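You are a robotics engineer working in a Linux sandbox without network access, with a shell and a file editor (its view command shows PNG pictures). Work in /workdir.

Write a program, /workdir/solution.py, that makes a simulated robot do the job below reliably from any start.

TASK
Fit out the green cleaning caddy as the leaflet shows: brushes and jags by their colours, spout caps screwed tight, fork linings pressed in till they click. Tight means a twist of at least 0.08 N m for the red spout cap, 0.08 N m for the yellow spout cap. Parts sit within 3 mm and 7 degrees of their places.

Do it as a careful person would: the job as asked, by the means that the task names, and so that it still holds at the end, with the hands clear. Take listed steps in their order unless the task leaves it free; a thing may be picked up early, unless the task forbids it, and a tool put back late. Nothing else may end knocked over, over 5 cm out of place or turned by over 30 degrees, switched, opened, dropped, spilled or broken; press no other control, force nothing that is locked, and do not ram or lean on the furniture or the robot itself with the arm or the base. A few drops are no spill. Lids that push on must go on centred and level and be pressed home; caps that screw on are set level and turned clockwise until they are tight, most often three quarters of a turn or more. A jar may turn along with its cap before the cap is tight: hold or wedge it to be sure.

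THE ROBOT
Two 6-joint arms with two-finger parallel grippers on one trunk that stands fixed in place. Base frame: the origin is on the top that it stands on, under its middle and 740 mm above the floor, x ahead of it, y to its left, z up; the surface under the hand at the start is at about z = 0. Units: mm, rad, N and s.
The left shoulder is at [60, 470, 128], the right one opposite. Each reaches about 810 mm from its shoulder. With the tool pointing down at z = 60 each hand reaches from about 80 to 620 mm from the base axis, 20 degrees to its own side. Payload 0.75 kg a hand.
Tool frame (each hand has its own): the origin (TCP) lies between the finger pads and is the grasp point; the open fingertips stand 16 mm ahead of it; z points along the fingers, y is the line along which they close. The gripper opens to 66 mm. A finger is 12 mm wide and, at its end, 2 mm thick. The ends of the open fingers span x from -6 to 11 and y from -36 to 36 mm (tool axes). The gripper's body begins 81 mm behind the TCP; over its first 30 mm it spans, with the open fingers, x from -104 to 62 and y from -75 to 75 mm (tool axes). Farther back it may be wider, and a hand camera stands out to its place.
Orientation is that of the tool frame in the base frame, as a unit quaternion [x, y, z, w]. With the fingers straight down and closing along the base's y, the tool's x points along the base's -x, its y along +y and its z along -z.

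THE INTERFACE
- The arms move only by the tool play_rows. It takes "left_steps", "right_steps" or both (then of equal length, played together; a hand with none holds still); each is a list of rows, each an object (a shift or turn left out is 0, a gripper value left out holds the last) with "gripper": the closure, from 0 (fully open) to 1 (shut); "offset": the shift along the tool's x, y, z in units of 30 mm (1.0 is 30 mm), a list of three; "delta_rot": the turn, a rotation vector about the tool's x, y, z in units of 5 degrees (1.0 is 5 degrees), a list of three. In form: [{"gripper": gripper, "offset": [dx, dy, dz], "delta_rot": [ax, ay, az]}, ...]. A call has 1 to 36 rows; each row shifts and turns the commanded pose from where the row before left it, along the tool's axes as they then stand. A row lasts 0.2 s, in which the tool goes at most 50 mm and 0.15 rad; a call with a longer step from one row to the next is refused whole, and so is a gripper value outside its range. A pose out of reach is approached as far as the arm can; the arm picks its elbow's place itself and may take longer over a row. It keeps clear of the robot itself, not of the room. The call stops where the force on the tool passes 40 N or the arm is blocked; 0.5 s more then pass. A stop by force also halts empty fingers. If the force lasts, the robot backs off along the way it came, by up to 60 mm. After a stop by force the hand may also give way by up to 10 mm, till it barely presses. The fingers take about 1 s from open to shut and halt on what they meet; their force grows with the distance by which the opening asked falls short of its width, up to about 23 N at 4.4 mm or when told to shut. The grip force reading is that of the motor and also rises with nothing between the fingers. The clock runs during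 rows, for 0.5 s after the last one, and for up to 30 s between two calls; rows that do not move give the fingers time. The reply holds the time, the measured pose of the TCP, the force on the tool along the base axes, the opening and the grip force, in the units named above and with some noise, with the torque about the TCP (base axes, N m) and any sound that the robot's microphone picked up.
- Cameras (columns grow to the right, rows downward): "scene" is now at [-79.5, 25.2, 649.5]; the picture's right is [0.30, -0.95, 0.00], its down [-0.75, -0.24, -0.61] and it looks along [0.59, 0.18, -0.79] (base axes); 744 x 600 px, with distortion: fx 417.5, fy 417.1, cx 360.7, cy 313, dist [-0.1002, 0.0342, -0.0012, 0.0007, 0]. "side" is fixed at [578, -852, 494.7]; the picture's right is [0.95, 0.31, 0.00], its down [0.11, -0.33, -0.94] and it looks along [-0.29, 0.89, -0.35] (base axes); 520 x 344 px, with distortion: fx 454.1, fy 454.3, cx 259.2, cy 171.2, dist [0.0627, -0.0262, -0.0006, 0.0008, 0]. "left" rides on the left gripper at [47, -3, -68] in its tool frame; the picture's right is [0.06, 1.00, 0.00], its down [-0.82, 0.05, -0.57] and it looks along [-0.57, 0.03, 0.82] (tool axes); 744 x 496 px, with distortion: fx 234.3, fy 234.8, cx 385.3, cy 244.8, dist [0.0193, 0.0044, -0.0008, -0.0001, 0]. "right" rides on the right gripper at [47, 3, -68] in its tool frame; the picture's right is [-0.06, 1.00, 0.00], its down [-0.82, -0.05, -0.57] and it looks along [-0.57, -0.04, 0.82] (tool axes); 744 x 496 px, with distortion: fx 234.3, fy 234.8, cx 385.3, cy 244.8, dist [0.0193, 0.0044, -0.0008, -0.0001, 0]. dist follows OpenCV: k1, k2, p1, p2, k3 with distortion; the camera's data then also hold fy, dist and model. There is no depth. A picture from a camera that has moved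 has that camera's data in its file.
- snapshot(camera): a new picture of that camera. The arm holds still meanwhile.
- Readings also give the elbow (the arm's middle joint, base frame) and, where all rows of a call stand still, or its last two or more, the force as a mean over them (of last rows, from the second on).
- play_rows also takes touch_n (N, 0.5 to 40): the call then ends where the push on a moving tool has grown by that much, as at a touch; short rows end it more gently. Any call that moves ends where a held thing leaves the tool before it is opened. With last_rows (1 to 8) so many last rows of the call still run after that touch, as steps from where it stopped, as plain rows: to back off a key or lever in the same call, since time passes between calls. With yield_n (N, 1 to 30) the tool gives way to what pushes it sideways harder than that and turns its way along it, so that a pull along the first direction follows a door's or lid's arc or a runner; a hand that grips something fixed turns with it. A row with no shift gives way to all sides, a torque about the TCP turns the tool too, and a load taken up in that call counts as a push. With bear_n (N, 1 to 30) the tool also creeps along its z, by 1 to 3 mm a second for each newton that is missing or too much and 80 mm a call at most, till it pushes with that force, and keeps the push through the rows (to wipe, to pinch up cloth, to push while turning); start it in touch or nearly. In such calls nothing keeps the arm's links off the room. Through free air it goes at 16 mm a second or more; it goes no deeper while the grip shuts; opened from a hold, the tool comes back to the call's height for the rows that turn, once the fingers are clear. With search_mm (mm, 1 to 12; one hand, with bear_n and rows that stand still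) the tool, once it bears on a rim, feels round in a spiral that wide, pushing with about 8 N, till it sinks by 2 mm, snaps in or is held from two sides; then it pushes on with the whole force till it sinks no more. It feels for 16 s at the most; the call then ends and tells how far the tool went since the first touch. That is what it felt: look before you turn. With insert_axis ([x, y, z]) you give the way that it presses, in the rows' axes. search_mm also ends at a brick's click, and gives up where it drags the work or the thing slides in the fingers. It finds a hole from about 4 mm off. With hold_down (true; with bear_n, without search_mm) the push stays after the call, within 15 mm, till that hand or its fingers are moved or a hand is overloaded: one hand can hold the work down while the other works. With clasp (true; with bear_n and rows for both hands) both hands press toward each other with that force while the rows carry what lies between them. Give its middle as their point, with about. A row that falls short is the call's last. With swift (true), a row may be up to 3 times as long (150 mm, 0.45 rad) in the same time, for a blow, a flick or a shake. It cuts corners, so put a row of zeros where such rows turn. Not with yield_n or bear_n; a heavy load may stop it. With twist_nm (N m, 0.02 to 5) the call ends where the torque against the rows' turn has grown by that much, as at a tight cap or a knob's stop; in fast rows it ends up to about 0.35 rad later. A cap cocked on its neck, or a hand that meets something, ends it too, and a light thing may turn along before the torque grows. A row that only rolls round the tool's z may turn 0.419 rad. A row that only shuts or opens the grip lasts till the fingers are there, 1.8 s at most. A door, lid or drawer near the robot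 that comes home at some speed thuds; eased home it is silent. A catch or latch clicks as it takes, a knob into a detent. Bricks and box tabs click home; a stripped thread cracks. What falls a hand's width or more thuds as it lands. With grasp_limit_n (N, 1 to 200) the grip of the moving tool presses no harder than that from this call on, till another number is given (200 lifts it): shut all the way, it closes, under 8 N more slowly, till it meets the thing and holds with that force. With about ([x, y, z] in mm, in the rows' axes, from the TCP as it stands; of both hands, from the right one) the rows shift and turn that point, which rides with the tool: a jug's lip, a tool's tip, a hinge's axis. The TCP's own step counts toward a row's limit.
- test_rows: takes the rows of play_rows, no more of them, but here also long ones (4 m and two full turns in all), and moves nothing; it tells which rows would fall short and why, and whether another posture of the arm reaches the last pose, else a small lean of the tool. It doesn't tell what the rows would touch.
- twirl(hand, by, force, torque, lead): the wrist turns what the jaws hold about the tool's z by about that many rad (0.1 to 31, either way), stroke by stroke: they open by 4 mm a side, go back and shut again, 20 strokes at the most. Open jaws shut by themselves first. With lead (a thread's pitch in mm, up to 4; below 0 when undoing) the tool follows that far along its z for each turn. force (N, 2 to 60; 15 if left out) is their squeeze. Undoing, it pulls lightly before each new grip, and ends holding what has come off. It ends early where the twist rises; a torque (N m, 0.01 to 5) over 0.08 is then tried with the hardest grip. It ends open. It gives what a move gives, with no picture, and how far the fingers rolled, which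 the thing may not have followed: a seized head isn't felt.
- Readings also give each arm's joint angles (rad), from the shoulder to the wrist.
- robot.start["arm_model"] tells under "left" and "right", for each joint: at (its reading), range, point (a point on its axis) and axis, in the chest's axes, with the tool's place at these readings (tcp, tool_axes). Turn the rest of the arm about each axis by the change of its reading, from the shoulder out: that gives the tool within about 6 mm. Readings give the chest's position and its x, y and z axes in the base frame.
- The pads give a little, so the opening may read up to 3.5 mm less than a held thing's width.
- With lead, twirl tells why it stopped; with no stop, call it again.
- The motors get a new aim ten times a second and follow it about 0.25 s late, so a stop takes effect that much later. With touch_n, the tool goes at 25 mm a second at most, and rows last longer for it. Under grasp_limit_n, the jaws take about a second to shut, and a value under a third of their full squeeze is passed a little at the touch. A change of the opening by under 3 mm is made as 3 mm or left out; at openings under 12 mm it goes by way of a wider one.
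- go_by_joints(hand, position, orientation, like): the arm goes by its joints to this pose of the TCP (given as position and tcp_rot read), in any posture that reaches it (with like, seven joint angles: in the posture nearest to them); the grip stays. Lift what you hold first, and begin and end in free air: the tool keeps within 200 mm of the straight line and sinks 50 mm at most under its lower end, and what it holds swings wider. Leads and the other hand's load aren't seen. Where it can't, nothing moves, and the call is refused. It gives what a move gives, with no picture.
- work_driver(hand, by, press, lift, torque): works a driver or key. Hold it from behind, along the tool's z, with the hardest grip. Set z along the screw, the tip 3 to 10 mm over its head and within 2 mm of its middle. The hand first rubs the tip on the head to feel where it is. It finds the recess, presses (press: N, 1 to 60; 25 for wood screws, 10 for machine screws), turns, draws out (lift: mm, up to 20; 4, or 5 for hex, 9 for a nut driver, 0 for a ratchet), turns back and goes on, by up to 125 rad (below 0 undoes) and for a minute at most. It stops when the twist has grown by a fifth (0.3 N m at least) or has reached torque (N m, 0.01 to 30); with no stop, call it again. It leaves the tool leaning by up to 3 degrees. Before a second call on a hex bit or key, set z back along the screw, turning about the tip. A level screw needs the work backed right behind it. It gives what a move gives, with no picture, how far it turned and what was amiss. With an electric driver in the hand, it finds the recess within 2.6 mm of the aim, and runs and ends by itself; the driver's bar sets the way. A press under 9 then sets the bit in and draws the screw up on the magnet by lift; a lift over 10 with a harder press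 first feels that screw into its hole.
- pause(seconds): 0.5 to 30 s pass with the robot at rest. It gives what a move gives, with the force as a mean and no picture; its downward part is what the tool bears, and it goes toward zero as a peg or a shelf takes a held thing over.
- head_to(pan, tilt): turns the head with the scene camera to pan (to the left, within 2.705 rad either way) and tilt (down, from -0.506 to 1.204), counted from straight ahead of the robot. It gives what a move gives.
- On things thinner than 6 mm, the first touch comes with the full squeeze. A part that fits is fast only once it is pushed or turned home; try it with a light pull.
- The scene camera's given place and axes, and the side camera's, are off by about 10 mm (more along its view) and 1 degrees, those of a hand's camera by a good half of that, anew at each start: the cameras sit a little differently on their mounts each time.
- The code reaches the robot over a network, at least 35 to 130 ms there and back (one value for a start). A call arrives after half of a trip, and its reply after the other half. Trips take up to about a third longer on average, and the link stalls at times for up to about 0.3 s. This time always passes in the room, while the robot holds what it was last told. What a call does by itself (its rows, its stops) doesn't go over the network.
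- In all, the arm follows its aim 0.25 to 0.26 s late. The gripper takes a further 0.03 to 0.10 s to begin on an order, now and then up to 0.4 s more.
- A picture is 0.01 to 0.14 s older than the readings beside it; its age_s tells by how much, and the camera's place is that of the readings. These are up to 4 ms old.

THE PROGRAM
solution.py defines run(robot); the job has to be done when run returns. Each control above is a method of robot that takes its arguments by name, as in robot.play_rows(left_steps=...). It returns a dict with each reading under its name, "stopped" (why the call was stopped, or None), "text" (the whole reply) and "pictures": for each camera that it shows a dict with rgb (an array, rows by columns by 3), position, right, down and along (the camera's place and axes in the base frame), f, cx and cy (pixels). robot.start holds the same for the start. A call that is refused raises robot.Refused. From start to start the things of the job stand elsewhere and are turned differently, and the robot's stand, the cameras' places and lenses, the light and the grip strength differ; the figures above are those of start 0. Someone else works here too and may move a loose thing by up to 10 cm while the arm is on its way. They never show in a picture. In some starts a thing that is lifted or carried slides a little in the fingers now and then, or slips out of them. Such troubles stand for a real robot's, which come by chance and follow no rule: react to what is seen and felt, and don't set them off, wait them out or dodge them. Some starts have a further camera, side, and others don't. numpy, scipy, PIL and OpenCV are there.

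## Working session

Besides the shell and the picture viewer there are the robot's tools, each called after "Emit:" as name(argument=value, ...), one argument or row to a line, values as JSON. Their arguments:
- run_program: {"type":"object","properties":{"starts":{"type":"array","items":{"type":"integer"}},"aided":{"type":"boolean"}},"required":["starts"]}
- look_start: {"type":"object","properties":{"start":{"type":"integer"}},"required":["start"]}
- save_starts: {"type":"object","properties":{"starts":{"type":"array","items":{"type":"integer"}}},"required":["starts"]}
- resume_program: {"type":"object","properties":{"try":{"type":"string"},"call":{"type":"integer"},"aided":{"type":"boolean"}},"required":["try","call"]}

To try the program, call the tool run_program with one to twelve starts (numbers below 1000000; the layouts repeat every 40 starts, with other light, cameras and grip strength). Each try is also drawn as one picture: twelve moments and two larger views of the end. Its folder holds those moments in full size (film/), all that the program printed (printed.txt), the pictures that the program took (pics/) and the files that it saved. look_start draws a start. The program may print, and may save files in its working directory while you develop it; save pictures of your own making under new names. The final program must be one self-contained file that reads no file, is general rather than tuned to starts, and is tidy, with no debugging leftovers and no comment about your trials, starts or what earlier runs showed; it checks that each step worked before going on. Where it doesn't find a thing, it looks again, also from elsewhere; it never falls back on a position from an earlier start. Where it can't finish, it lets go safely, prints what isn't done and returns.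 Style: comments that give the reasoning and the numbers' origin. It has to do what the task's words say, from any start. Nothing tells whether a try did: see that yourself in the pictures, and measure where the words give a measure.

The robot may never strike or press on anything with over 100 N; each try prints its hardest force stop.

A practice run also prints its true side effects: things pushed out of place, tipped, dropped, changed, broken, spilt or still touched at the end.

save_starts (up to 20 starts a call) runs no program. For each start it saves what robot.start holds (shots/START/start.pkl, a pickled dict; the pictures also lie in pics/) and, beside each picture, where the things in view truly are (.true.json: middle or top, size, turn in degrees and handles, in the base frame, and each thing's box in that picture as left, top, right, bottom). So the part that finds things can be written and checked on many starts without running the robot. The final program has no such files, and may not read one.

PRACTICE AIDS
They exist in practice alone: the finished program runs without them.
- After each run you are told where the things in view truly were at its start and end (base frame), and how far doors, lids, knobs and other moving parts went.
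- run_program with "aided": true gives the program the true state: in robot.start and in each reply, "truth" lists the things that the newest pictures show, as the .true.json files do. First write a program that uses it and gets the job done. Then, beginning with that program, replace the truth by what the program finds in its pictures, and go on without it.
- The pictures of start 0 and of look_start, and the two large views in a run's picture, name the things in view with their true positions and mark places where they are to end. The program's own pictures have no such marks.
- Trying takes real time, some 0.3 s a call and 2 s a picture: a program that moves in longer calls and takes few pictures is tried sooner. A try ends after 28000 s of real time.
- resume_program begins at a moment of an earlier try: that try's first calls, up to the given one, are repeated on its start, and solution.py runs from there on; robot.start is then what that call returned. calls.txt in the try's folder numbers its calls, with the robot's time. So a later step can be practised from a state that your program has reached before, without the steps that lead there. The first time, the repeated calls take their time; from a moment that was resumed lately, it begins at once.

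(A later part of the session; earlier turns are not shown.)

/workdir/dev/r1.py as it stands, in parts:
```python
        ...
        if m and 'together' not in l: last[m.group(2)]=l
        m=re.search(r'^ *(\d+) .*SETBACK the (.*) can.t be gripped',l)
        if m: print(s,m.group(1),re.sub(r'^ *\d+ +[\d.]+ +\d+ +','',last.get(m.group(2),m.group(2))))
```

```bash
cd /workdir; grep -n -i -E "trial|start[s ]|earlier run|runs?\b|tried|debug|TODO|DEV|note\(|print\(|open\(|truth|chosen_places" /tmp/b.py | cut -c1-190; awk '{ if (length($0)>140) c++ } END {print c" long lines"}' /tmp/b.py; cat src/40_hand.py src/45_models.py src/55_survey.py
```

```text
164:        run = np.cumsum(np.linalg.norm(np.cross(b - a, c - a), axis=1) / 2)
165:        ranks = np.arange(0.5, max(run[-1] / spacing ** 2, 8))
166:        face = np.searchsorted(run, ranks / (ranks[-1] + 0.5) * run[-1])
556:        run = np.cumsum(np.minimum(np.linalg.norm(ends[1] - ends[0], axis=1), 8.0))
557:        pitch = max(3.0, run[-1] / limit) if len(run) else 1.0
558:        keep = np.diff(np.floor(run / pitch), prepend=0) > 0
1001:CAP_PITCH, THREAD = 3.0, 12.4  # mm a turn, and rad from the thread's start to its end: just short of two turns
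1022:    """Fractions of a move, row by row, that start and end gently."""
1101:        rows, passed, start = [], [], self.aim
1143:        run = np.r_[0, np.cumsum(cost + 1e-9)]
1144:        count = int(np.ceil(run[-1] + min(2, run[-1])))
1145:        return np.array([np.interp(eased(count) * run[-1], run, joint) for joint in path.T]).T
1179:        tools = np.array([start @ shift(0, 0, -back) for back in np.linspace(STANDOFF, 0, 6)])
1353:        self.shunned = []  # tool poses from which it has been tried in vain
1533:        starts = [best.pose]
1536:            starts += [middle @ turn(sign * 0.25 * axis) @ inv(middle) @ best.pose for axis in (EX, EY) for sign in (1, -1)]
1537:        matches += [self.rate(part, views, pose, FREE, reaches + 1, 80) for pose in starts]
1668:            fit = Fit([view], solid, lambda x: tool @ pad @ step(x) @ start @ inv(pad) @ arm.taken, spread,
1674:        starts = [(0, 0)] if match.score > 0.78 else itertools.product((0, 5, 11, 19), (0, -0.25, 0.25))
1675:        slid = best_of(attempt(shift(0, 0, slide) @ rot_y(swung), (1, 0.5, 4, 0.03, 0.15, 0.04)) for slide, swung in starts)
1945:                    cost += 2.0 * sum(tools[k, :3, :3].ravel() @ tried[:3, :3].ravel() > 2.8 for tried in self.part.shunned)
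2043:        """The fingers run together when a part leaves them."""
2493:                    print(f"Giving up on the {place.name}: {setback}.")
2542:    def run(self):
2546:            print(f"Nothing is done: {setback}.")
2556:        print("Not done: " + ", ".join(place.name for place in self.missing()) if self.missing() else "The caddy is fitted out.")
2559:def run(robot):
2560:    Job(robot).run()
2 long lines
# ======================================================================================
# The gripper's shape, measured in the hand cameras' pictures (tool frame)
# ======================================================================================

FULL_OPENING = 66.0


class Setback(Exception):
    """A step did not come off; the job looks again and has another go at it."""


def finger_lines(width):
    """Stretches of the fingers' outline as their own camera sees it, y counted out from the pad."""
    stretches = [((14.56, 15.5, -15), (8.38, 1.8, 16), -0.45, 0.93), ((8.04, 0, 16.08), (-1.56, 0, 16.19), 0.15, 0.85),
                 ((-1.56, 0, 16.19), (-21.69, 5.56, -40), 0.05, 1.1), ((-8.89, 19.85, -30), (-0.15, 9.75, -5), -0.2, 0.2),
                 ((3.11, 1.87, -5), (10.19, 6.34, -43.7), 0.65, 0.93)]
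    marks = []
    for side in (1, -1):
        for a, b, *ends in stretches:
            points = np.add(a, np.outer(ends[::side], np.subtract(b, a))) + (0, width / 2, 0)
            marks.append(Mark(points * (1, side, 1), (0.57, 0, -0.82)))
    return Solid([box((0, 1), (0, 1), (-300, -299))], marks, spacing=1.0)


@functools.lru_cache(maxsize=None)
def fingers(width):
    """Both fingers, a little generous, for what they hide in a picture."""
    blade = [(9, 0, 17), (-2, 0, 17), (9, 2.5, 17), (-2, 2.5, 17), (22, 25, -45), (26, 5, -45), (-24, 5, -45), (-22, 25, -45)]
    root = list(itertools.product((-26, 30), (5, 32), (-40, -66)))
    return Solid([Piece(np.add(corners, (0, width / 2, 0)) * (1, side, 1))
                  for corners in (blade, root) for side in (1, -1)], spacing=50)


@functools.lru_cache(maxsize=None)
def gripper(width):
    """The whole hand up to the wrist. Its body is given 3 mm more than it has, its fingers none."""
    blade = [(8.5, 0, 16), (-2, 0, 16), (8.5, 2.3, 16), (-2, 2.3, 16), (23, 27, -45), (29, 6, -45), (-24, 6, -45), (-21, 27, -45)]
    root = list(itertools.product((-24, 29), (6, 28), (-45, -70)))
    jaws = [Piece(np.add(corners, (0, width / 2, 0)) * (1, side, 1)) for corners in (blade, root) for side in (1, -1)]
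    rail, motor = box((-24, 28), (-78, 78), (-67, -103)), box((-60, 25), (-23, 23), (-82, -165))
    cameras = [box((25, 66), (-10, 10), (-66, -95)), box((-115, -57), (-28, 28), (-89, -141))]
    return Solid(jaws + [rail, motor, box((-40, 40), (-40, 40), (-150, -240))] + cameras)
# ======================================================================================
# The shapes of the job, fitted to close pictures from the hand cameras. A part's origin is
# the middle of its foot and its z points up when it is in its place.
# ======================================================================================

MAT = 12.0  # the mat's top over the table
DECK = 42.0  # the caddy's deck over the table
END_TOP, PIN_TOP = 62.1, 62.5  # the tops of the caddy's two end blocks and of the guide's pin


def caddy_shape():
    """The caddy in its own frame: origin on the table under its middle, y along it, label at -x."""
    pieces = [box((-72, 72), (-150, 150), (MAT, DECK), "green"), lathe([(2.7, DECK), (2.7, PIN_TOP)], "pale", (42, 45), 12)]
    marks = [rectangle((-32, 75), (57.2, 106.2), DECK), rectangle((-30, -102), (35.2, 35.2), DECK),
             rectangle((38, -40), (45.2, 45.2), DECK), ring(25.6, DECK, (-36, -28), 48), ring(4.4, DECK, (42, 105), 16)]
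    for side in (1, -1):
        pieces.append(box((-74.6, 74.6), (145.2 * side, 178.6 * side), (MAT, END_TOP), "green", bevel=2.5))
        pieces.append(box((71.7 * side, 74.9 * side), (-150, 150), (MAT, 48.9), "green"))
        marks.append(rectangle((0, 162 * side), (70.8, 16.8), END_TOP))
    return Solid(pieces, [Mark(points, EZ) for points in marks], rounded=True)


def block_shape():
    bands = (("blue", -52.5, -17.5), ("yellow", -17.5, 17.5), ("red", 17.5, 52.5))
    marks = [Mark(ring(2.75, 40, (x, y), 12), EZ) for x in (-15, 15) for y in (-35, 0, 35)]
    for y in (-17.5, 17.5):
        marks += [Mark([(-28, y, z), (28, y, z)], EZ * (z - 20)) for z in (0, 40)]
        marks += [Mark([(x, y, 0), (x, y, 40)], EX * x) for x in (-28, 28)]
    return Solid([box((-28, 28), ys, (0, 40), colour) for colour, *ys in bands], marks)


def tin_shape():
    return Solid([lathe([(25, 0), (25, 22)], "pale", sides=36), lathe([(25.1, 22), (25.1, 30)], "blue", sides=36)],
                 [Mark(ring(19.5, 30, sides=36), EZ, "pale")] +
                 [Mark(ring(25.1, 22, sides=36)[[k - 1, k]], rot_z((k - 0.5) * np.pi / 18)[:3, 0]) for k in range(36)])


def guide_shape():
    return Solid([lathe([(8.85, 0), (9.45, 4), (9.85, 11.9), (4.55, 30)], "brass")],
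                 [Mark(ring(3.1, 30, sides=16), EZ, "black"), Mark(ring(3.1, 0, sides=16), -EZ, "black")])


def bottle_shape(colour, half, shoulder, top, label_half, bands):
    """A square bottle with the same bands (colour, from, to) on all four sides."""
    marks = [Mark(ring(7.8, top), EZ)]
    for quarter in range(4):
        R = rot_z(quarter * np.pi / 2)
        for band, low, high in bands:
            corners = [(half, -label_half, low), (half, label_half, low), (half, label_half, high), (half, -label_half, high)]
            marks.append(Mark(apply(R, corners), R[:3, 0], band))
    return Solid([box((-half, half), (-half, half), (0, shoulder), colour, bevel=3.2),
                  lathe([(9.7, shoulder - 1), (9.7, top)], colour)], marks, rounded=True)


def cap_shape(colour):
    return Solid([lathe([(13.45, 0), (13.45, 17.4)], colour), lathe([(7, 17.4), (3.9, 23)], colour, sides=16),
                  lathe([(3.9, 23), (1.95, 40)], colour, sides=12)], [Mark(ring(11, 0), -EZ)])


def rod_shape(colour, neck, neck_top, head, head_top, tip, metal):
    """A jag or a brush: a stem, a coloured collar, a neck and a head."""
    return Solid([lathe([(2.3, 0), (2.3, 14)], "brass", sides=12), lathe([(4.5, 14), (4.5, 25.7)], colour, sides=16),
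                  lathe([(neck, 25.7), (neck, neck_top)], "brass", sides=8),
                  lathe([(head, neck_top), (head, head_top), (0.5, tip)], metal, sides=16)], spacing=1.5)


def handle_shape():
    return Solid([lathe([(3.9, 0), (3.9, 21.2)], "brass", sides=12), lathe([(7.9, 21.2), (8.9, 29.6), (8.4, 41)], "walnut"),
                  lathe([(8.4, 41), (12, 62), (12, 97), (8, 110)], "walnut")])


def fork_shape():
    def plate(*corners):
        return prism([(side * x, z) for x, z in corners for side in (1, -1)], (-8, 8), "black")
    horns = [box((25.9 * side, 42 * side), (-8, 8), (107.7, 140), "black") for side in (1, -1)]
    return Solid([plate((35, 0), (35, 45.5), (26.9, 70)), plate((26.9, 70), (42, 100), (42, 107.7))] + horns)


def lining_shape():
    pieces = []
    for side in (1, -1):
        half = [(0, 8.4), (25.3 * side, 8.4), (25.3 * side, 43.4), (19.7 * side, 43.4), (0, 19.1)]
        pieces += [prism(half, (-12.5, 12.5), "orange"), box((-25.3, 25.3), (9.5 * side, 12.5 * side), (0, 8.4), "orange")]
    return Solid(pieces)


def leaflet_shape(ys):
    return Solid([prism([(198, 0), (204, 0), (367, 266), (361, 266)], ys)])


CADDY = caddy_shape()
# What stands fast round the caddy, in the caddy's frame: what things may rest on, and the rest.
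TABLE = Solid([box((-420, 440), (-1300, 432), (-60, 0))])
MAT_SHAPE = Solid([box((-113.4, 194), (-429, 428), (-60, MAT))])
RACK_SOCKETS = [(145, y, 18.5) for y in range(-140, 141, 56)]  # where the foot of a part in a holder stands
FORK_SOCKETS, HANDLE_SOCKET = [(135, 235, 15), (135, 305, 15)], (100, -395, 16)
HOLDERS = [Solid([box((134, 156), (-160, 160), (0, 31.5))]), Solid([box((87, 114), (-408.5, -382), (0, 38))]),
           Solid([box((x - 44.5, x + 44.5), (y - 16, y + 16), (0, 38)) for x, y, _ in FORK_SOCKETS])]
LEAFLETS = [leaflet_shape((-215, 215)), leaflet_shape((-1100, -620))]
OTHER_KIT = Solid([box((-120, 200), (-1200, -442), (0, MAT)), box((-110, 190), (-1200, -477), (MAT, 110))])
WALLS = Solid([box((-700, 600), (453, 600), (-50, 900)), box((495, 600), (-1300, 600), (-50, 900))])
UNSEEN = Solid([box((-330, 440), (-470, 432), (0, 100)), box((85, 185), (217, 323), (0, 160)), box((81, 120), (-414, -376), (0, 130))])
# The robot's own head post and the feet of its arms, in the base frame, and the berth that test_rows gives those feet.
ROBOT_PARTS = [Solid([lathe([(55, 0), (55, 100)], sides=12),
                      Piece(np.vstack([ring(28, 100, sides=12), ring(28, 700, (-90, 0), 12)]))])]
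ROBOT_PARTS += [Solid([lathe([(108, 0), (108, 22)], at=shoulder[:2], sides=12), lathe([(88, 22), (66, 180)], at=shoulder[:2], sides=12)])
                for shoulder in SHOULDER.values()]
BERTH = Solid([lathe([(130, 0), (130, 80)], sides=12), lathe([(68, 80), (68, 200)], sides=12)])
# ======================================================================================
# The arms' zero errors and the caddy's place, from the hand cameras' views of the caddy
# ======================================================================================

def locate_roughly(view, solid, pose, span, pitch, blur):
    """The pose near the given one, as if the camera were turned by up to span, that best fits."""
    outline = Outline(view, solid, pose, limit=150)
    if len(outline.uv) < 30:
        return pose
    points = apply(inv(view.camera) @ pose, outline.points).astype(np.float32)
    grid = np.array(list(itertools.product(np.arange(-span, span + 1e-6, pitch), repeat=3)))
    turned = points @ Rotation.from_rotvec(grid).as_matrix().astype(np.float32).transpose(0, 2, 1)
    best = grid[view.on_edges(view.pixels(turned), outline.across, blur).mean(1).argmax()]
    return view.camera @ turn(best) @ inv(view.camera) @ pose


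def on_table(pose):
    return shift(*pose[:2, 3]) @ rot_z(np.arctan2(pose[1, 0], pose[0, 0]))


def find_caddy(picture):
    """The caddy's pose from the head's camera, to a centimetre or two; None if it doesn't show."""
    view = View(picture)
    pixels = view.rgb[::4, ::4].reshape(-1, 3).astype(float)
    view.balance(np.median(pixels[pixels.sum(1) > np.median(pixels.sum(1))], axis=0))  # walls and mat are pale
    green = cv2.morphologyEx(view.mask("green"), cv2.MORPH_OPEN, np.ones((5, 5), np.uint8))
    _, labels, stats, _ = cv2.connectedComponentsWithStats(green)
    if len(stats) < 2:
        return None
    rows, columns = np.nonzero(labels == 1 + stats[1:, cv2.CC_STAT_AREA].argmax())
    centre, size, angle = cv2.minAreaRect(view.on_level(np.c_[columns, rows], DECK)[:, :2].astype(np.float32))
    yaw = angle * DEG + (size[0] > size[1]) * np.pi / 2
    guesses = [shift(*centre) @ rot_z(yaw + half) @ shift(0, along) for half in (0, np.pi) for along in (-25, 0, 25)]
    fits = [fit_freely([view], CADDY, locate_roughly(view, CADDY, guess, 3.6 * DEG, 0.6 * DEG, 2.5), [10] * 3 + [0.02] * 3)
            for guess in guesses]
    best = max(fits, key=lambda fit: fit.support)
    return on_table(best.pose) if best.support > 0.65 else None


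class Survey:
    """The readings are off nearly all because of constant errors in the joints and in the arm's foot.

    Every view of the caddy tells where the camera was, relative to the caddy, so a handful of
    views in different postures gives those errors; about 0.8 mm and 0.3 degrees remain.
    """

    ARM_SPREAD = np.r_[np.array([1.2, 0.8, 0.8, 3.5, 2.0, 3.0]) * DEG, 8, 5, 3, 0.3 * DEG, 0.4 * DEG, 0.8, 0.8, 0.8]
    SPREAD = np.r_[ARM_SPREAD, ARM_SPREAD, 15, 15, 2 * DEG]
    REMAINDER = np.array([0.6] * 3 + [0.25 * DEG] * 3)

    def __init__(self, arms, caddy):
        self.arms, self.first_guess, self.caddy, self.sightings = arms, caddy, caddy, []
        self.x = np.zeros(len(self.SPREAD))

    def count(self, arm):
        return sum(seen_by is arm for seen_by, *_ in self.sightings)

    def sight(self, view, others=()):
        """Fits the caddy in a hand camera's view and, if it is seen well, improves the estimate."""
        rough, best = self.count(view.arm) < 2, None
        axes = np.vstack([np.eye(3), -np.eye(3)])
        for nudge in np.vstack([np.zeros(3), 8 * axes, 22 * axes] if rough else [np.zeros(3), 4 * axes]):
            guess = locate_roughly(view, CADDY, shift(*nudge) @ self.caddy, *((9 * DEG, DEG, 4) if rough else (2 * DEG, 0.4 * DEG, 2)))
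            fit = fit_freely([view], CADDY, guess, [8] * 3 + [0.04] * 3, others, reaches=(10, 8, 6, 4, 3) if rough else (6, 4, 3))
            best = fit if best is None or fit.support > best.support else best
            if best.support > 0.75 or best.count < 100:
                break
        if best.support > 0.65 and best.count > 200:
            to_caddy = np.eye(6)  # a turn about the tool moves the caddy's middle as well
            to_caddy[:3, 3:] = np.cross(np.eye(3), best.pose[:3, 3] - view.arm.forward(view.q)[:3, 3]).T
            noise = 4 * best.covariance + to_caddy @ np.diag(self.REMAINDER ** 2) @ to_caddy.T
            self.sightings.append((view.arm, view.q, inv(view.camera) @ best.pose, np.linalg.inv(np.linalg.cholesky(noise))))
            self.solve()
        return best

    def adopt(self, x):
        self.caddy = nudged(self.first_guess, np.r_[x[-3:-1], 0, 0, 0, x[-1]])
        for arm, errors in zip(self.arms.values(), x[:-3].reshape(2, -1)):
            arm.set_errors(errors)

    def misfits(self, x):
        self.adopt(x)
        arms, q, seen, weights = zip(*self.sightings)
        cameras = {arm: arm.camera(np.array(q)) for arm in self.arms.values()}
        caddies = np.array([cameras[arm][k] for k, arm in enumerate(arms)]) @ seen
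        errors = np.c_[caddies[:, :3, 3] - self.caddy[:3, 3], Rotation.from_matrix(caddies[:, :3, :3] @ self.caddy[:3, :3].T).as_rotvec()]
        return np.einsum("nij,nj->ni", weights, errors).ravel()

    def solve(self):
        for round_ in range(4):
            misfit = self.misfits(self.x)
            slopes = np.array([(self.misfits(self.x + d) - misfit) / d.sum() for d in np.diag(self.SPREAD * 1e-3)]).T
            # A view that disagrees with the others has locked on to wrong edges and counts less.
            weight = np.repeat(1 / (1 + (round_ > 0) * (misfit.reshape(-1, 6) ** 2).sum(1) / 20), 6)
            self.x = self.x - np.linalg.solve(slopes.T @ (slopes * weight[:, None]) + np.diag(self.SPREAD ** -2.0),
                                              slopes.T @ (weight * misfit) + self.x / self.SPREAD ** 2)
        self.adopt(self.x)
```

```bash
cd /workdir; cat src/70_planning.py
```

```text
# ======================================================================================
# Planning: where to look from, how to get there, and which grasps take a part to its place
# ======================================================================================

def raised(pose, height):
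    return shift(0, 0, height) @ pose


def backed_off(tool):
    return tool @ shift(0, 0, -STANDOFF)


def posture_cost(arm, tools):
    """Zero for easy postures; it rises toward full stretch, a tight fold and a straight wrist."""
    q = arm.inverse(tools)
    with np.errstate(invalid="ignore"):
        usable = in_range(arm.hand, q, 0.07) & (q[..., 2] > 0.42) & (q[..., 2] < 2.85) & (np.abs(q[..., 3]) < 2.2) & (q[..., 4] > 0.3)
    cost = 3 * np.maximum(0, np.abs(q[..., 2] - 1.65) - 0.75) + 3 * np.maximum(0, 0.6 - q[..., 4])
    return np.where(usable, cost, np.inf)


def arm_gaps(world, arm, q, leeway=0.0):
    """How far the elbow and the forearm, as balls of 45 mm radius, keep from the room, and the arm from what the robot refuses.

    The berth round the arm's foot is known only roughly, so it may be given some leeway: test_rows has the last word.
    """
    elbow, wrist, tools = chain(arm.hand, q)
    bulge = elbow + 65 * unit(elbow - wrist)  # the upper arm stands out behind the elbow
    balls = apply(arm.base, np.linspace(bulge, wrist, 5).reshape(-1, 3))
    gaps = np.min([solid.distance(apply(inv(pose), balls)) for solid, pose in world.room()], axis=0)
    berth = 2 + leeway + gripper(FULL_OPENING).gaps(tools, [(BERTH, shift(*SHOULDER[arm.hand][:2]))], 30)
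    barred = [300 * np.abs(q - refused).max(1) - 20 - 5 * len(arm.barred) for refused in arm.barred]
    return np.min([gaps.reshape(5, -1).min(0) - 45, berth] + barred, axis=0)


def within_reach(hand, tool):
    """The pose, drawn in toward the shoulder if the arm would have to stretch out for it."""
    wrist = tool[:3, 3] - HAND * tool[:3, 2] - SHOULDER[hand]
    out = np.hypot(*wrist[:2])
    most = np.sqrt(max(580 ** 2 - wrist[2] ** 2, 1))
    return shift(*(wrist[:2] * min(0, most / out - 1))) @ tool


def route(world, arm, target, body, without=()):
    """Joint angles to pass through so that the body gets to the target well clear of everything.

    The stops to choose from are ways out of each end (up, back, as the arm came) and then random ones.
    The shortest route through them is tested, its first blocked leg struck out, and so on. Near
    its ends, a route may be as tight as those ends are. If it can, it also passes above all that
    may have been moved since it was last seen.
    """
    obstacles, wanted = world.hazards(without), 14.0 if world.surveyed else 25.0
    ends = np.array([arm.joints, arm.inverse(target)])
    if np.isnan(ends).any():
        raise Setback("a pose is out of reach")
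    end_tools = arm.forward(ends)
    end_gaps = np.minimum(body.gaps(end_tools, obstacles, wanted), arm_gaps(world, arm, ends))
    end_needs = np.minimum(0.7 * end_gaps, end_gaps - 1)
    levers = np.array([450, 450, 400, 300, 300, 120])  # mm that the hand moves per rad of each joint

    def lowest(tools):
        return (tools[:, 2, :3] @ body.corners.T).min(1) + tools[:, 2, 3]

    def clear(q, slack):
        tools = arm.forward(q)
        from_ends = (np.abs(tools[:, None, :3] - end_tools[:, :3]) @ (100, 100, 100, 1)).sum(2)
        need = np.minimum(wanted - slack, (end_needs + (0.08 - 0.006 * slack) * from_ends).min(1))
        climbed = lowest(end_tools) - 8 + 0.7 * np.maximum(0, np.linalg.norm(tools[:, None, :2, 3] - end_tools[:, :2, 3], axis=2) - 20)
        high = (slack > 0) | (lowest(tools) > np.minimum(110, climbed.min(1)))
        return high & (np.minimum(body.gaps(tools, obstacles, wanted), arm_gaps(world, arm, q)) >= need)

    def usable(q):
        q = q[in_range(arm.hand, q, 0.05) & (q[:, 2] > 0.35) & (q[:, 4] > 0.25)]
        return q[clear(q, 0.1)] if len(q) else q

    ways_out = [within_reach(arm.hand, shift(0, 0, up) @ tool @ shift(0, 0, -back)) for tool in end_tools
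                for up, back in ((35, 0), (0, 50), (80, 0), (30, 110), (140, 0), (210, 30))]
    ways_out = arm.inverse(np.array(ways_out))
    ways_out[:, 4] = np.minimum(ways_out[:, 4], JOINT_RANGE[arm.hand][4, 1] - 0.1)
    stops, random = np.vstack([ends, usable(np.vstack([ways_out, *arm.trail[:-1]]))]), np.random.default_rng(0)
    for slack in (0, 0.1, 0.1, 3, 6, 9):
        lengths = np.abs((stops[:, None] - stops) * levers).max(2)
        weights, passed = lengths + 30, set()
        for _ in range(25 + len(stops)):
            before = dijkstra(weights, indices=1, return_predecessors=True)[1]
            if before[0] < 0:
                break
            path = [0]
            while path[-1] != 1:
                path.append(before[path[-1]])
            for a, b in sorted(set(zip(path, path[1:])) - passed, key=min):
                if not clear(np.linspace(stops[a], stops[b], int(lengths[a, b] / 14) + 2), slack).all():
                    weights[a, b] = weights[b, a] = np.inf
                    break
                passed.add((a, b))
            else:
                return list(stops[path])
        mixed = np.take_along_axis(stops, random.integers(len(stops), size=(40, 6)), 0)
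        stops = np.vstack([stops, usable(mixed + random.normal(size=(40, 6)) * 70 / levers)[:14]])
    arm.barred.append(ends[1])
    raise Setback("there is no clear way")


def viewpoints(world, arm, target, distance, without=()):
    """Clear poses that have the target that far ahead of the open fingers, with their costs and eyes."""
    leans = [np.zeros(3)] + [rot_z(k * np.pi / 4)[:3, 0] * lean * DEG for k in range(8) for lean in (22, 45)]
    tools = np.array([shift(*target) @ turn(lean) @ rot_z(k * np.pi / 4) @ DOWN @ shift(0.2 * distance, 0, -distance)
                      for lean in leans for k in range(8)])
    costs = posture_cost(arm, tools) + 1.5 * (1 + tools[:, 2, 2])
    tools, costs = tools[np.isfinite(costs)], costs[np.isfinite(costs)]
    if not len(tools):
        return []
    q, eyes = arm.inverse(tools), (tools @ arm.mount)[:, :3, 3]
    costs += 0.25 * np.abs(q - arm.joints).max(1)
    clear = np.minimum(gripper(FULL_OPENING).gaps(tools, world.hazards(), 30), arm_gaps(world, arm, q)) > 26
    probes = np.add(target, np.vstack([np.eye(3), -np.eye(3)[:2]]) * 8)
    others = world.things(without) + world.room()
    return [(cost + 4 * (1 - in_sight(eye, probes, others, 0).mean()), tool, eye)
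            for cost, tool, eye in zip(costs[clear], tools[clear], eyes[clear])]


Pick = collections.namedtuple("Pick", "cost arm grasp tool opening skew lift")

# Ways to take a part, the best first. Where it is tight the jaws have less to `spare`, under the
# leaflet they `lift` less, in a corner they come at the part `skew` degrees out of square and
# turn it as they shut, by the arm's own foot they need `leeway`, and in a gap they may `graze` its sides.
Way = collections.namedtuple("Way", "cost spare lift skew leeway graze", defaults=(None, 18, 0, 0, 0))
WAYS = [Way(0), Way(0.8, 9), Way(4, 9, lift=8), Way(5, 22, skew=10), Way(6, 9, leeway=8), Way(7, 22, skew=18), Way(7, 7, skew=8),
        Way(8, 22, skew=10, leeway=8), Way(10, 30, skew=28), Way(10, 7, skew=8, graze=1.3), Way(11, 9, leeway=18),
        Way(12, 22, skew=10, leeway=18), Way(13, 6, graze=2)]


class Plan:
    """The cheapest chain of grasps from wherever a part lies to its place.

    The left arm does the fitting, since only it can stand upright over all of the caddy. A part
    beyond its reach, or lying so that no one grasp suits both ends, is first put down on a free
    spot. With no place given, any free spot will do.
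    """

    EXTRA_MOVE = 3.5
    RELEASE = 10.0  # how much wider than the part the fingers open to let go

    def __init__(self, world, arms, part, place=None, goal=None):
        self.world, self.arms, self.part, self.kind, self.place, self.goal = world, arms, part, part.kind, place, goal
        self.to_goal = self.fitting_costs(self.kind.grasps)[0]
        self.reserved = []  # space that the part is not to be put down in

    def holds(self, poses, grasps, tilt):
        """Tool poses, from above and with the closing line near level, and their pose, grasp and turn."""
        turned, held = poses[:, None] @ self.kind.turns, np.array([grasp.tool for grasp in grasps])
        up = np.einsum("ptj,gjk->pgtk", turned[..., 2, :3], held[:, :3, :3])  # the vertical in the tool's axes
        p, g, t = np.nonzero((up[..., 2] < -0.45) & (np.abs(up[..., 1]) < tilt))
        return turned[p, t] @ held[g], p, g, t

    def tool_costs(self, arm, tools, openings, rise, without=(), way=WAYS[0]):
        """The cost of each pose with the way to it along the fingers and the way up from it."""
        back, up = backed_off(tools), raised(tools, rise)
        costs = posture_cost(arm, np.array([tools, back, up])).max(0) + 1.2 * (1 + tools[:, 2, 2]) + 3 * tools[:, 2, 1] ** 2
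        gaps = np.where(np.isfinite(costs), 12.0, 0.0)
        if gaps.any():
            postures = arm.inverse(np.array([tools, back])[:, gaps > 0])
            gaps[gaps > 0] = np.min([arm_gaps(self.world, arm, q, way.leeway) for q in postures], axis=0).clip(max=12)
        things = self.world.things([self.part, *without]) + self.world.room()
        # The fingers may come closer to the ground than to other things: a touch does no harm.
        checks = [(raised(tools, way.graze), self.world.ground(), 3.5), (tools, things, 1 + way.graze)]
        checks += [(poses, things, way.graze) for poses in ((tools + back) / 2, back, up)]
        for opening in np.unique(openings):
            for poses, obstacles, bonus in checks:
                alive = (gaps > 2.5) & (openings == opening)
                gaps[alive] = np.minimum(gaps[alive], gripper(opening).gaps(poses[alive], obstacles, 12) + bonus)
        return np.where(gaps > 2.5, costs + ((12 - gaps) / 6) ** 2, np.inf)

    def costs(self, hand, poses, grasps, rise, tilt):
        """What it costs to put the part at each pose by each grasp, and its best symmetric turn there."""
        tools, p, g, t = self.holds(poses, grasps, tilt)
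        openings = np.array([min(FULL_OPENING, grasp.pinch.width + self.RELEASE) for grasp in grasps])
        costs = np.full((len(poses), len(grasps), len(self.kind.turns)), np.inf)
        costs[p, g, t] = self.tool_costs(self.arms[hand], tools, openings[g], rise)
        return costs.min(2), costs.argmin(2)

    def fitting_costs(self, grasps, slack=0.0):
        if self.place is None:
            return np.full(len(grasps), np.inf), None
        goal = raised(self.goal, self.kind.drop + slack)
        (costs,), (turns,) = self.costs("left", goal[None], grasps, self.place.depth + 12, 0.4)
        for k, grasp in enumerate(grasps):
            blind = max(0, grasp.tool[2, 0])  # the foot leans away from the camera, behind the part
            blind += self.kind.solid.distance((grasp.tool @ self.arms["left"].mount)[:3, 3]) < 30  # the part covers the lens
            costs[k] += grasp.pinch.cost + angle_between(grasp.tool[:3, 2], -EZ) + 2 * blind
            if grasp.pinch.cost >= NOT_TO_FIT:
                costs[k] = np.inf
        return costs, turns

    def neighbours(self):
        return self.world.things([self.part]) + self.world.room() + self.reserved

    def spots(self):
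        """A few free, level spots, the roomier the better: some that suit both arms, and some for each alone."""
        xy = np.mgrid[110:490:15, -300:660:15].reshape(2, -1).T.astype(float)
        radius = self.kind.solid.radius
        rim = ring(0.7 * radius + 10, 0, sides=8)[:, :2]
        levels = self.world.level((xy[:, None] + np.r_[rim, rim * 0.5]).reshape(-1, 2)).reshape(len(xy), -1)
        level = levels.max(1)
        free = np.min([solid.distance(apply(inv(pose), np.c_[xy, level.clip(0) + 15])) for solid, pose in self.neighbours()], axis=0)
        good = (levels.min(1) > level - 0.5) & (level > -1) & (level < MAT + 1) & (free > 0.7 * radius + 10)
        xy, level, room = xy[good], level[good], np.minimum(free[good] - radius + 40, 130)
        fan = np.array([turn(rot_z(k * np.pi / 4)[:3, 0] * lean * DEG) @ DOWN for k in range(8) for lean in (15, 40, 60)])
        tools = np.array([shift(*spot, 35) for spot in xy]).reshape(-1, 1, 4, 4) @ fan
        left, right = (np.exp(-posture_cost(self.arms[hand], tools)).mean(1) for hand in HANDS)
        spots = []
        for ease in [left * right] * 4 + [left] * 3 + [right]:
            if (ease * room).any():
                best = (ease * room).argmax()
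                spots.append((xy[best], level[best]))
                room = room * np.clip((np.linalg.norm(xy - xy[best], axis=1) - 45) / 60, 0, 1)
        return spots

    def free(self, poses):
        """Those of these poses of the part that keep a finger's breadth from its neighbours, and off the mat's edge."""
        poses = np.reshape(poses, (-1, 4, 4))
        solid = self.kind.solid
        return poses[(solid.gaps(poses, self.neighbours(), 11) > 10) & (solid.gaps(raised(poses, 5), self.world.ground(), 5) > 4)]

    def parking(self):
        """Poses to put the part down in, the cost from each on, and the cost from each grasp on."""
        poses = self.free([self.kind.laid(orientation, *spot) for spot in self.spots()
                           for park in self.kind.parks for orientation in self.kind.yawed(park)])
        pinches = np.array([grasp.pinch.cost for grasp in self.kind.grasps])
        costs = {hand: self.costs(hand, poses, self.kind.grasps, 20, 0.2)[0] + pinches / 2 for hand in HANDS}
        onward = {"left": self.to_goal, "right": np.full(len(pinches), np.inf)}
        values = self.EXTRA_MOVE * (poses[:, 2, 2] < 0.9)
        for _ in range(4 if self.place else 1):  # a part upside down and out of reach takes that many moves
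            if self.place:
                values = self.EXTRA_MOVE + np.min([(costs[hand] + onward[hand]).min(1) for hand in HANDS], axis=0)
            onward = {hand: np.minimum(onward[hand], (costs[hand] + values[:, None]).min(0, initial=np.inf)) for hand in HANDS}
        return poses, values, onward

    def picks(self, way, without):
        """All picks of the part that are made in this way, each with its grasp's number."""
        grasps, skew, spare = self.kind.grasps, way.skew * DEG, way.spare or self.kind.spare
        tools, _, g, _ = self.holds(self.part.pose[None], grasps, 0.75)
        skews = np.array([turn(skew * rot_y(k * np.pi / 4)[:3, 0]) for k in range(8 if skew else 1)])
        pads = np.array([shift(*grasp.pinch.pad) for grasp in grasps])[g, None]
        tools, g = (tools[:, None] @ pads @ skews @ np.linalg.inv(pads)).reshape(-1, 4, 4), np.repeat(g, len(skews))
        openings = np.array([min(FULL_OPENING, grasp.pinch.width + spare) for grasp in grasps])[g]
        itself, lift = [(self.kind.solid, self.part.pose)], way.lift + self.world.sunk(self.part)
        for arm in self.arms.values():
            costs = self.tool_costs(arm, tools, openings, lift, without, way)
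            for k in np.flatnonzero(np.isfinite(costs)):
                if not skew or gripper(openings[k]).gaps(np.array([tools[k], tools[k] @ shift(0, 0, -15)]), itself, 3).min() > 2:
                    cost = costs[k] + grasps[g[k]].pinch.cost / 2 + 0.08 * abs(arm.inverse(tools[k])[5])
                    cost += 2.0 * sum(tools[k, :3, :3].ravel() @ tried[:3, :3].ravel() > 2.8 for tried in self.part.shunned)
                    yield g[k], Pick(cost, arm, grasps[g[k]], tools[k], openings[k], skew, lift)

    def pick(self, keep=None, without=()):
        """The best way to take the part from where it is now, or None; `keep` is the way under way."""
        best, best_cost = None, np.inf
        for way in WAYS:
            if best_cost < way.cost + self.to_goal.min():
                break
            for k, pick in sorted(self.picks(way, without), key=lambda pair: pair[1].cost + self.to_goal[pair[0]]):
                cost = pick.cost + way.cost - 1.0 * (keep is not None and pick.tool[:3, :3].ravel() @ keep.tool[:3, :3].ravel() > 2.95)
                onward = self.to_goal[k] if pick.arm.hand == "left" else np.inf
                if self.place is None or min(cost + onward, best_cost) > cost + self.EXTRA_MOVE + self.to_goal.min():
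                    onward = self.parking[2][pick.arm.hand][k]
                if cost + onward < best_cost:
                    best, best_cost = pick, cost + onward
        return best and best._replace(cost=best_cost)

    def hindrance(self):
        """A plan to move aside the loose neighbour that is most in the hand's way, if that helps."""
        loose = [part for part in self.world.parts if part.loose and part is not self.part and self.world.sunk(part) < MAT + 1]
        pick = self.pick(without=loose)
        if pick is None or not loose:
            return None
        hand, tools = gripper(pick.opening), np.array([pick.tool, backed_off(pick.tool), raised(pick.tool, pick.lift)])
        aside = Plan(self.world, self.arms, min(loose, key=lambda part: hand.gaps(tools, [(part.kind.solid, part.pose)], 50).min()))
        aside.reserved = [(hand, raised(tool, -20)) for tool in tools[:2]]
        return aside

    def destination(self, arm, may_fit=True):
        """Where to take the part, held as it is: (pose, whether that is its place).

        Where it sits deeper in the fingers than planned, it is let go a little short of the ground.
        """
        grasp = Grasp(inv(arm.grip), arm.pinch)
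        fitting, turns = np.inf, None
        for slack in (0, 3) if arm.hand == "left" and may_fit else ():
            if not np.isfinite(fitting):
                (fitting,), turns = self.fitting_costs([grasp], slack)
        for slack in () if fitting <= self.EXTRA_MOVE + self.to_goal.min() < np.inf else (0, 3, 10):
            poses, values, _ = self.parking
            costs, parked_turns = self.costs(arm.hand, raised(poses, slack), [grasp], 20, 0.35 + 0.04 * slack)
            totals = costs[:, 0] + np.minimum(values, 100)
            if totals.min(initial=np.inf) < fitting:
                k = totals.argmin()
                return poses[k] @ self.kind.turns[parked_turns[k, 0]], False
        if np.isfinite(fitting):
            return self.goal @ self.kind.turns[turns[0]], True
        return self.last_resort(arm), False

    def last_resort(self, arm):
        """A pose on a free spot for a part that can't be put down so that it stays: the lowest, to topple least."""
        poses = self.free([self.kind.laid(rot_z(k * np.pi / 4) @ DOWN @ rot_y(lean * DEG) @ arm.grip, xy, level + 2)
                           for xy, level in self.spots() for k in range(8) for lean in range(-60, 61, 20)])
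        openings = np.full(len(poses), min(FULL_OPENING, arm.pinch.width + self.RELEASE))
        costs = self.tool_costs(arm, poses @ inv(arm.grip), openings, 20) + (poses @ np.r_[self.kind.solid.centre, 1])[:, 2] / 5
        if not np.isfinite(costs).any():
            raise Setback(f"there is nowhere to put the {self.kind.name}")
        return poses[costs.argmin()]
```

```bash
cd /workdir; grep -h "SETBACK" runs/0[123]*_start*/log.txt | sed 's/.*SETBACK //' | sed -E 's/(red|yellow|blue|left|right) //g; s/the [a-z ]*(block|guide|tin|jag|brush|bottle|cap|handle|fork|lining)/X/' | sort | uniq -c | sort -rn | head -30; grep -l -i "refused" runs/0[23]*_start*/calls.txt runs/0[23]*_start*/log.txt | head
```

```text
    558 X can't be gripped where it lies
    184 X slipped out of the fingers
    160 the arm can't go that way
    103 X is no longer where it was
     66 there is nowhere to put X
     51 X as they should
     45 X does not sit in its place
     39 X
     37 X can't be found
     26 X does not go in
     21 there is no clear way
     17 X can't be moved away from the brush
     16 X has moved
     15 X can't be moved away from the jag
      9 X does not show between the fingers
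      6 X does not get tight
      4 no
      3 a pose is out of reach
      2 the arm was stopped on its way
      1 it found no way there; nothing moved
runs/028_start141/log.txt
```

```bash
cd /workdir; grep -i -B3 -A4 "refused" runs/028_start141/log.txt | cut -c1-220 | head -30; grep -n "Refused" -A3 dev/rec.py | head -20
```

```text
 914 1166.0    75     feel r1.0 level 47.4 [-20.62   0.94  50.95] [ 0.7 -0.6 -0.4]
 915 1166.0    75 SHORT left hand would fall short: row 1, 2 (row 1: the arm would meet the robot's body; short by 6.0 mm and 0.14 rad; no clear posture reaches the last pose from here; it does with the tool turned by [-
 915 1166.0    75 SETBACK the arm can't go that way
 916 1166.0 REFUSED go_by_joints it found no way there; nothing moved
 916 1166.0    77 SETBACK it found no way there; nothing moved
 919 1173.6    78   trim 0.77 57 [0.26 0.1  0.32] [-0.06  0.06  0.09] 0.06
 919 1173.6    78   grip 0.77 0.78 [-0.2 -0.0 0.1 | -0.1 0.4 0.0] [-0.3 -0.0 0.1 | -0.0 0.4 0.0]
 925 1179.3    78   released [-1.5 2.4 1.7 | -0.2 -1.0 0.2]
5:        s._r=robot;s.Refused=robot.Refused;s.start=robot.start;s.n=0;s.f=open('rec.pkl','wb');s.log=open('log.txt','w');s.t=robot.start.get('t',0);s.truth=robot.start.get('truth')
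6-        s._put(('start',{},robot.start))
7-    def _put(s,x):
8-        n,a,r=x
--
17:            except s.Refused as e:
18-                s._put((name,a,str(e)));s.note('REFUSED',name,e);raise
19-            s._put((name,a,r));s.t=r.get('t',s.t);s.truth=r.get('truth',s.truth)
20-            if r.get('stopped'): s.note('STOP',name,r['stopped'])
--
34:    class Refused(Exception): pass
35-    class End(BaseException): pass
36-    def __init__(s,run,upto=10**9):
37-        s.g=records(run);s.start=decode(next(s.g)[2]);s.n=0;s.t=0;s.truth=s.start.get('truth');s.upto=upto;s.quiet=False
--
46:            if isinstance(x[2],str): raise s.Refused(x[2])
47-            r=decode(x[2]);s.t=r.get('t',s.t);s.truth=r.get('truth',s.truth)
48-            if r.get('stopped'): s.note('STOP',name,r['stopped'])
49-            return r
```

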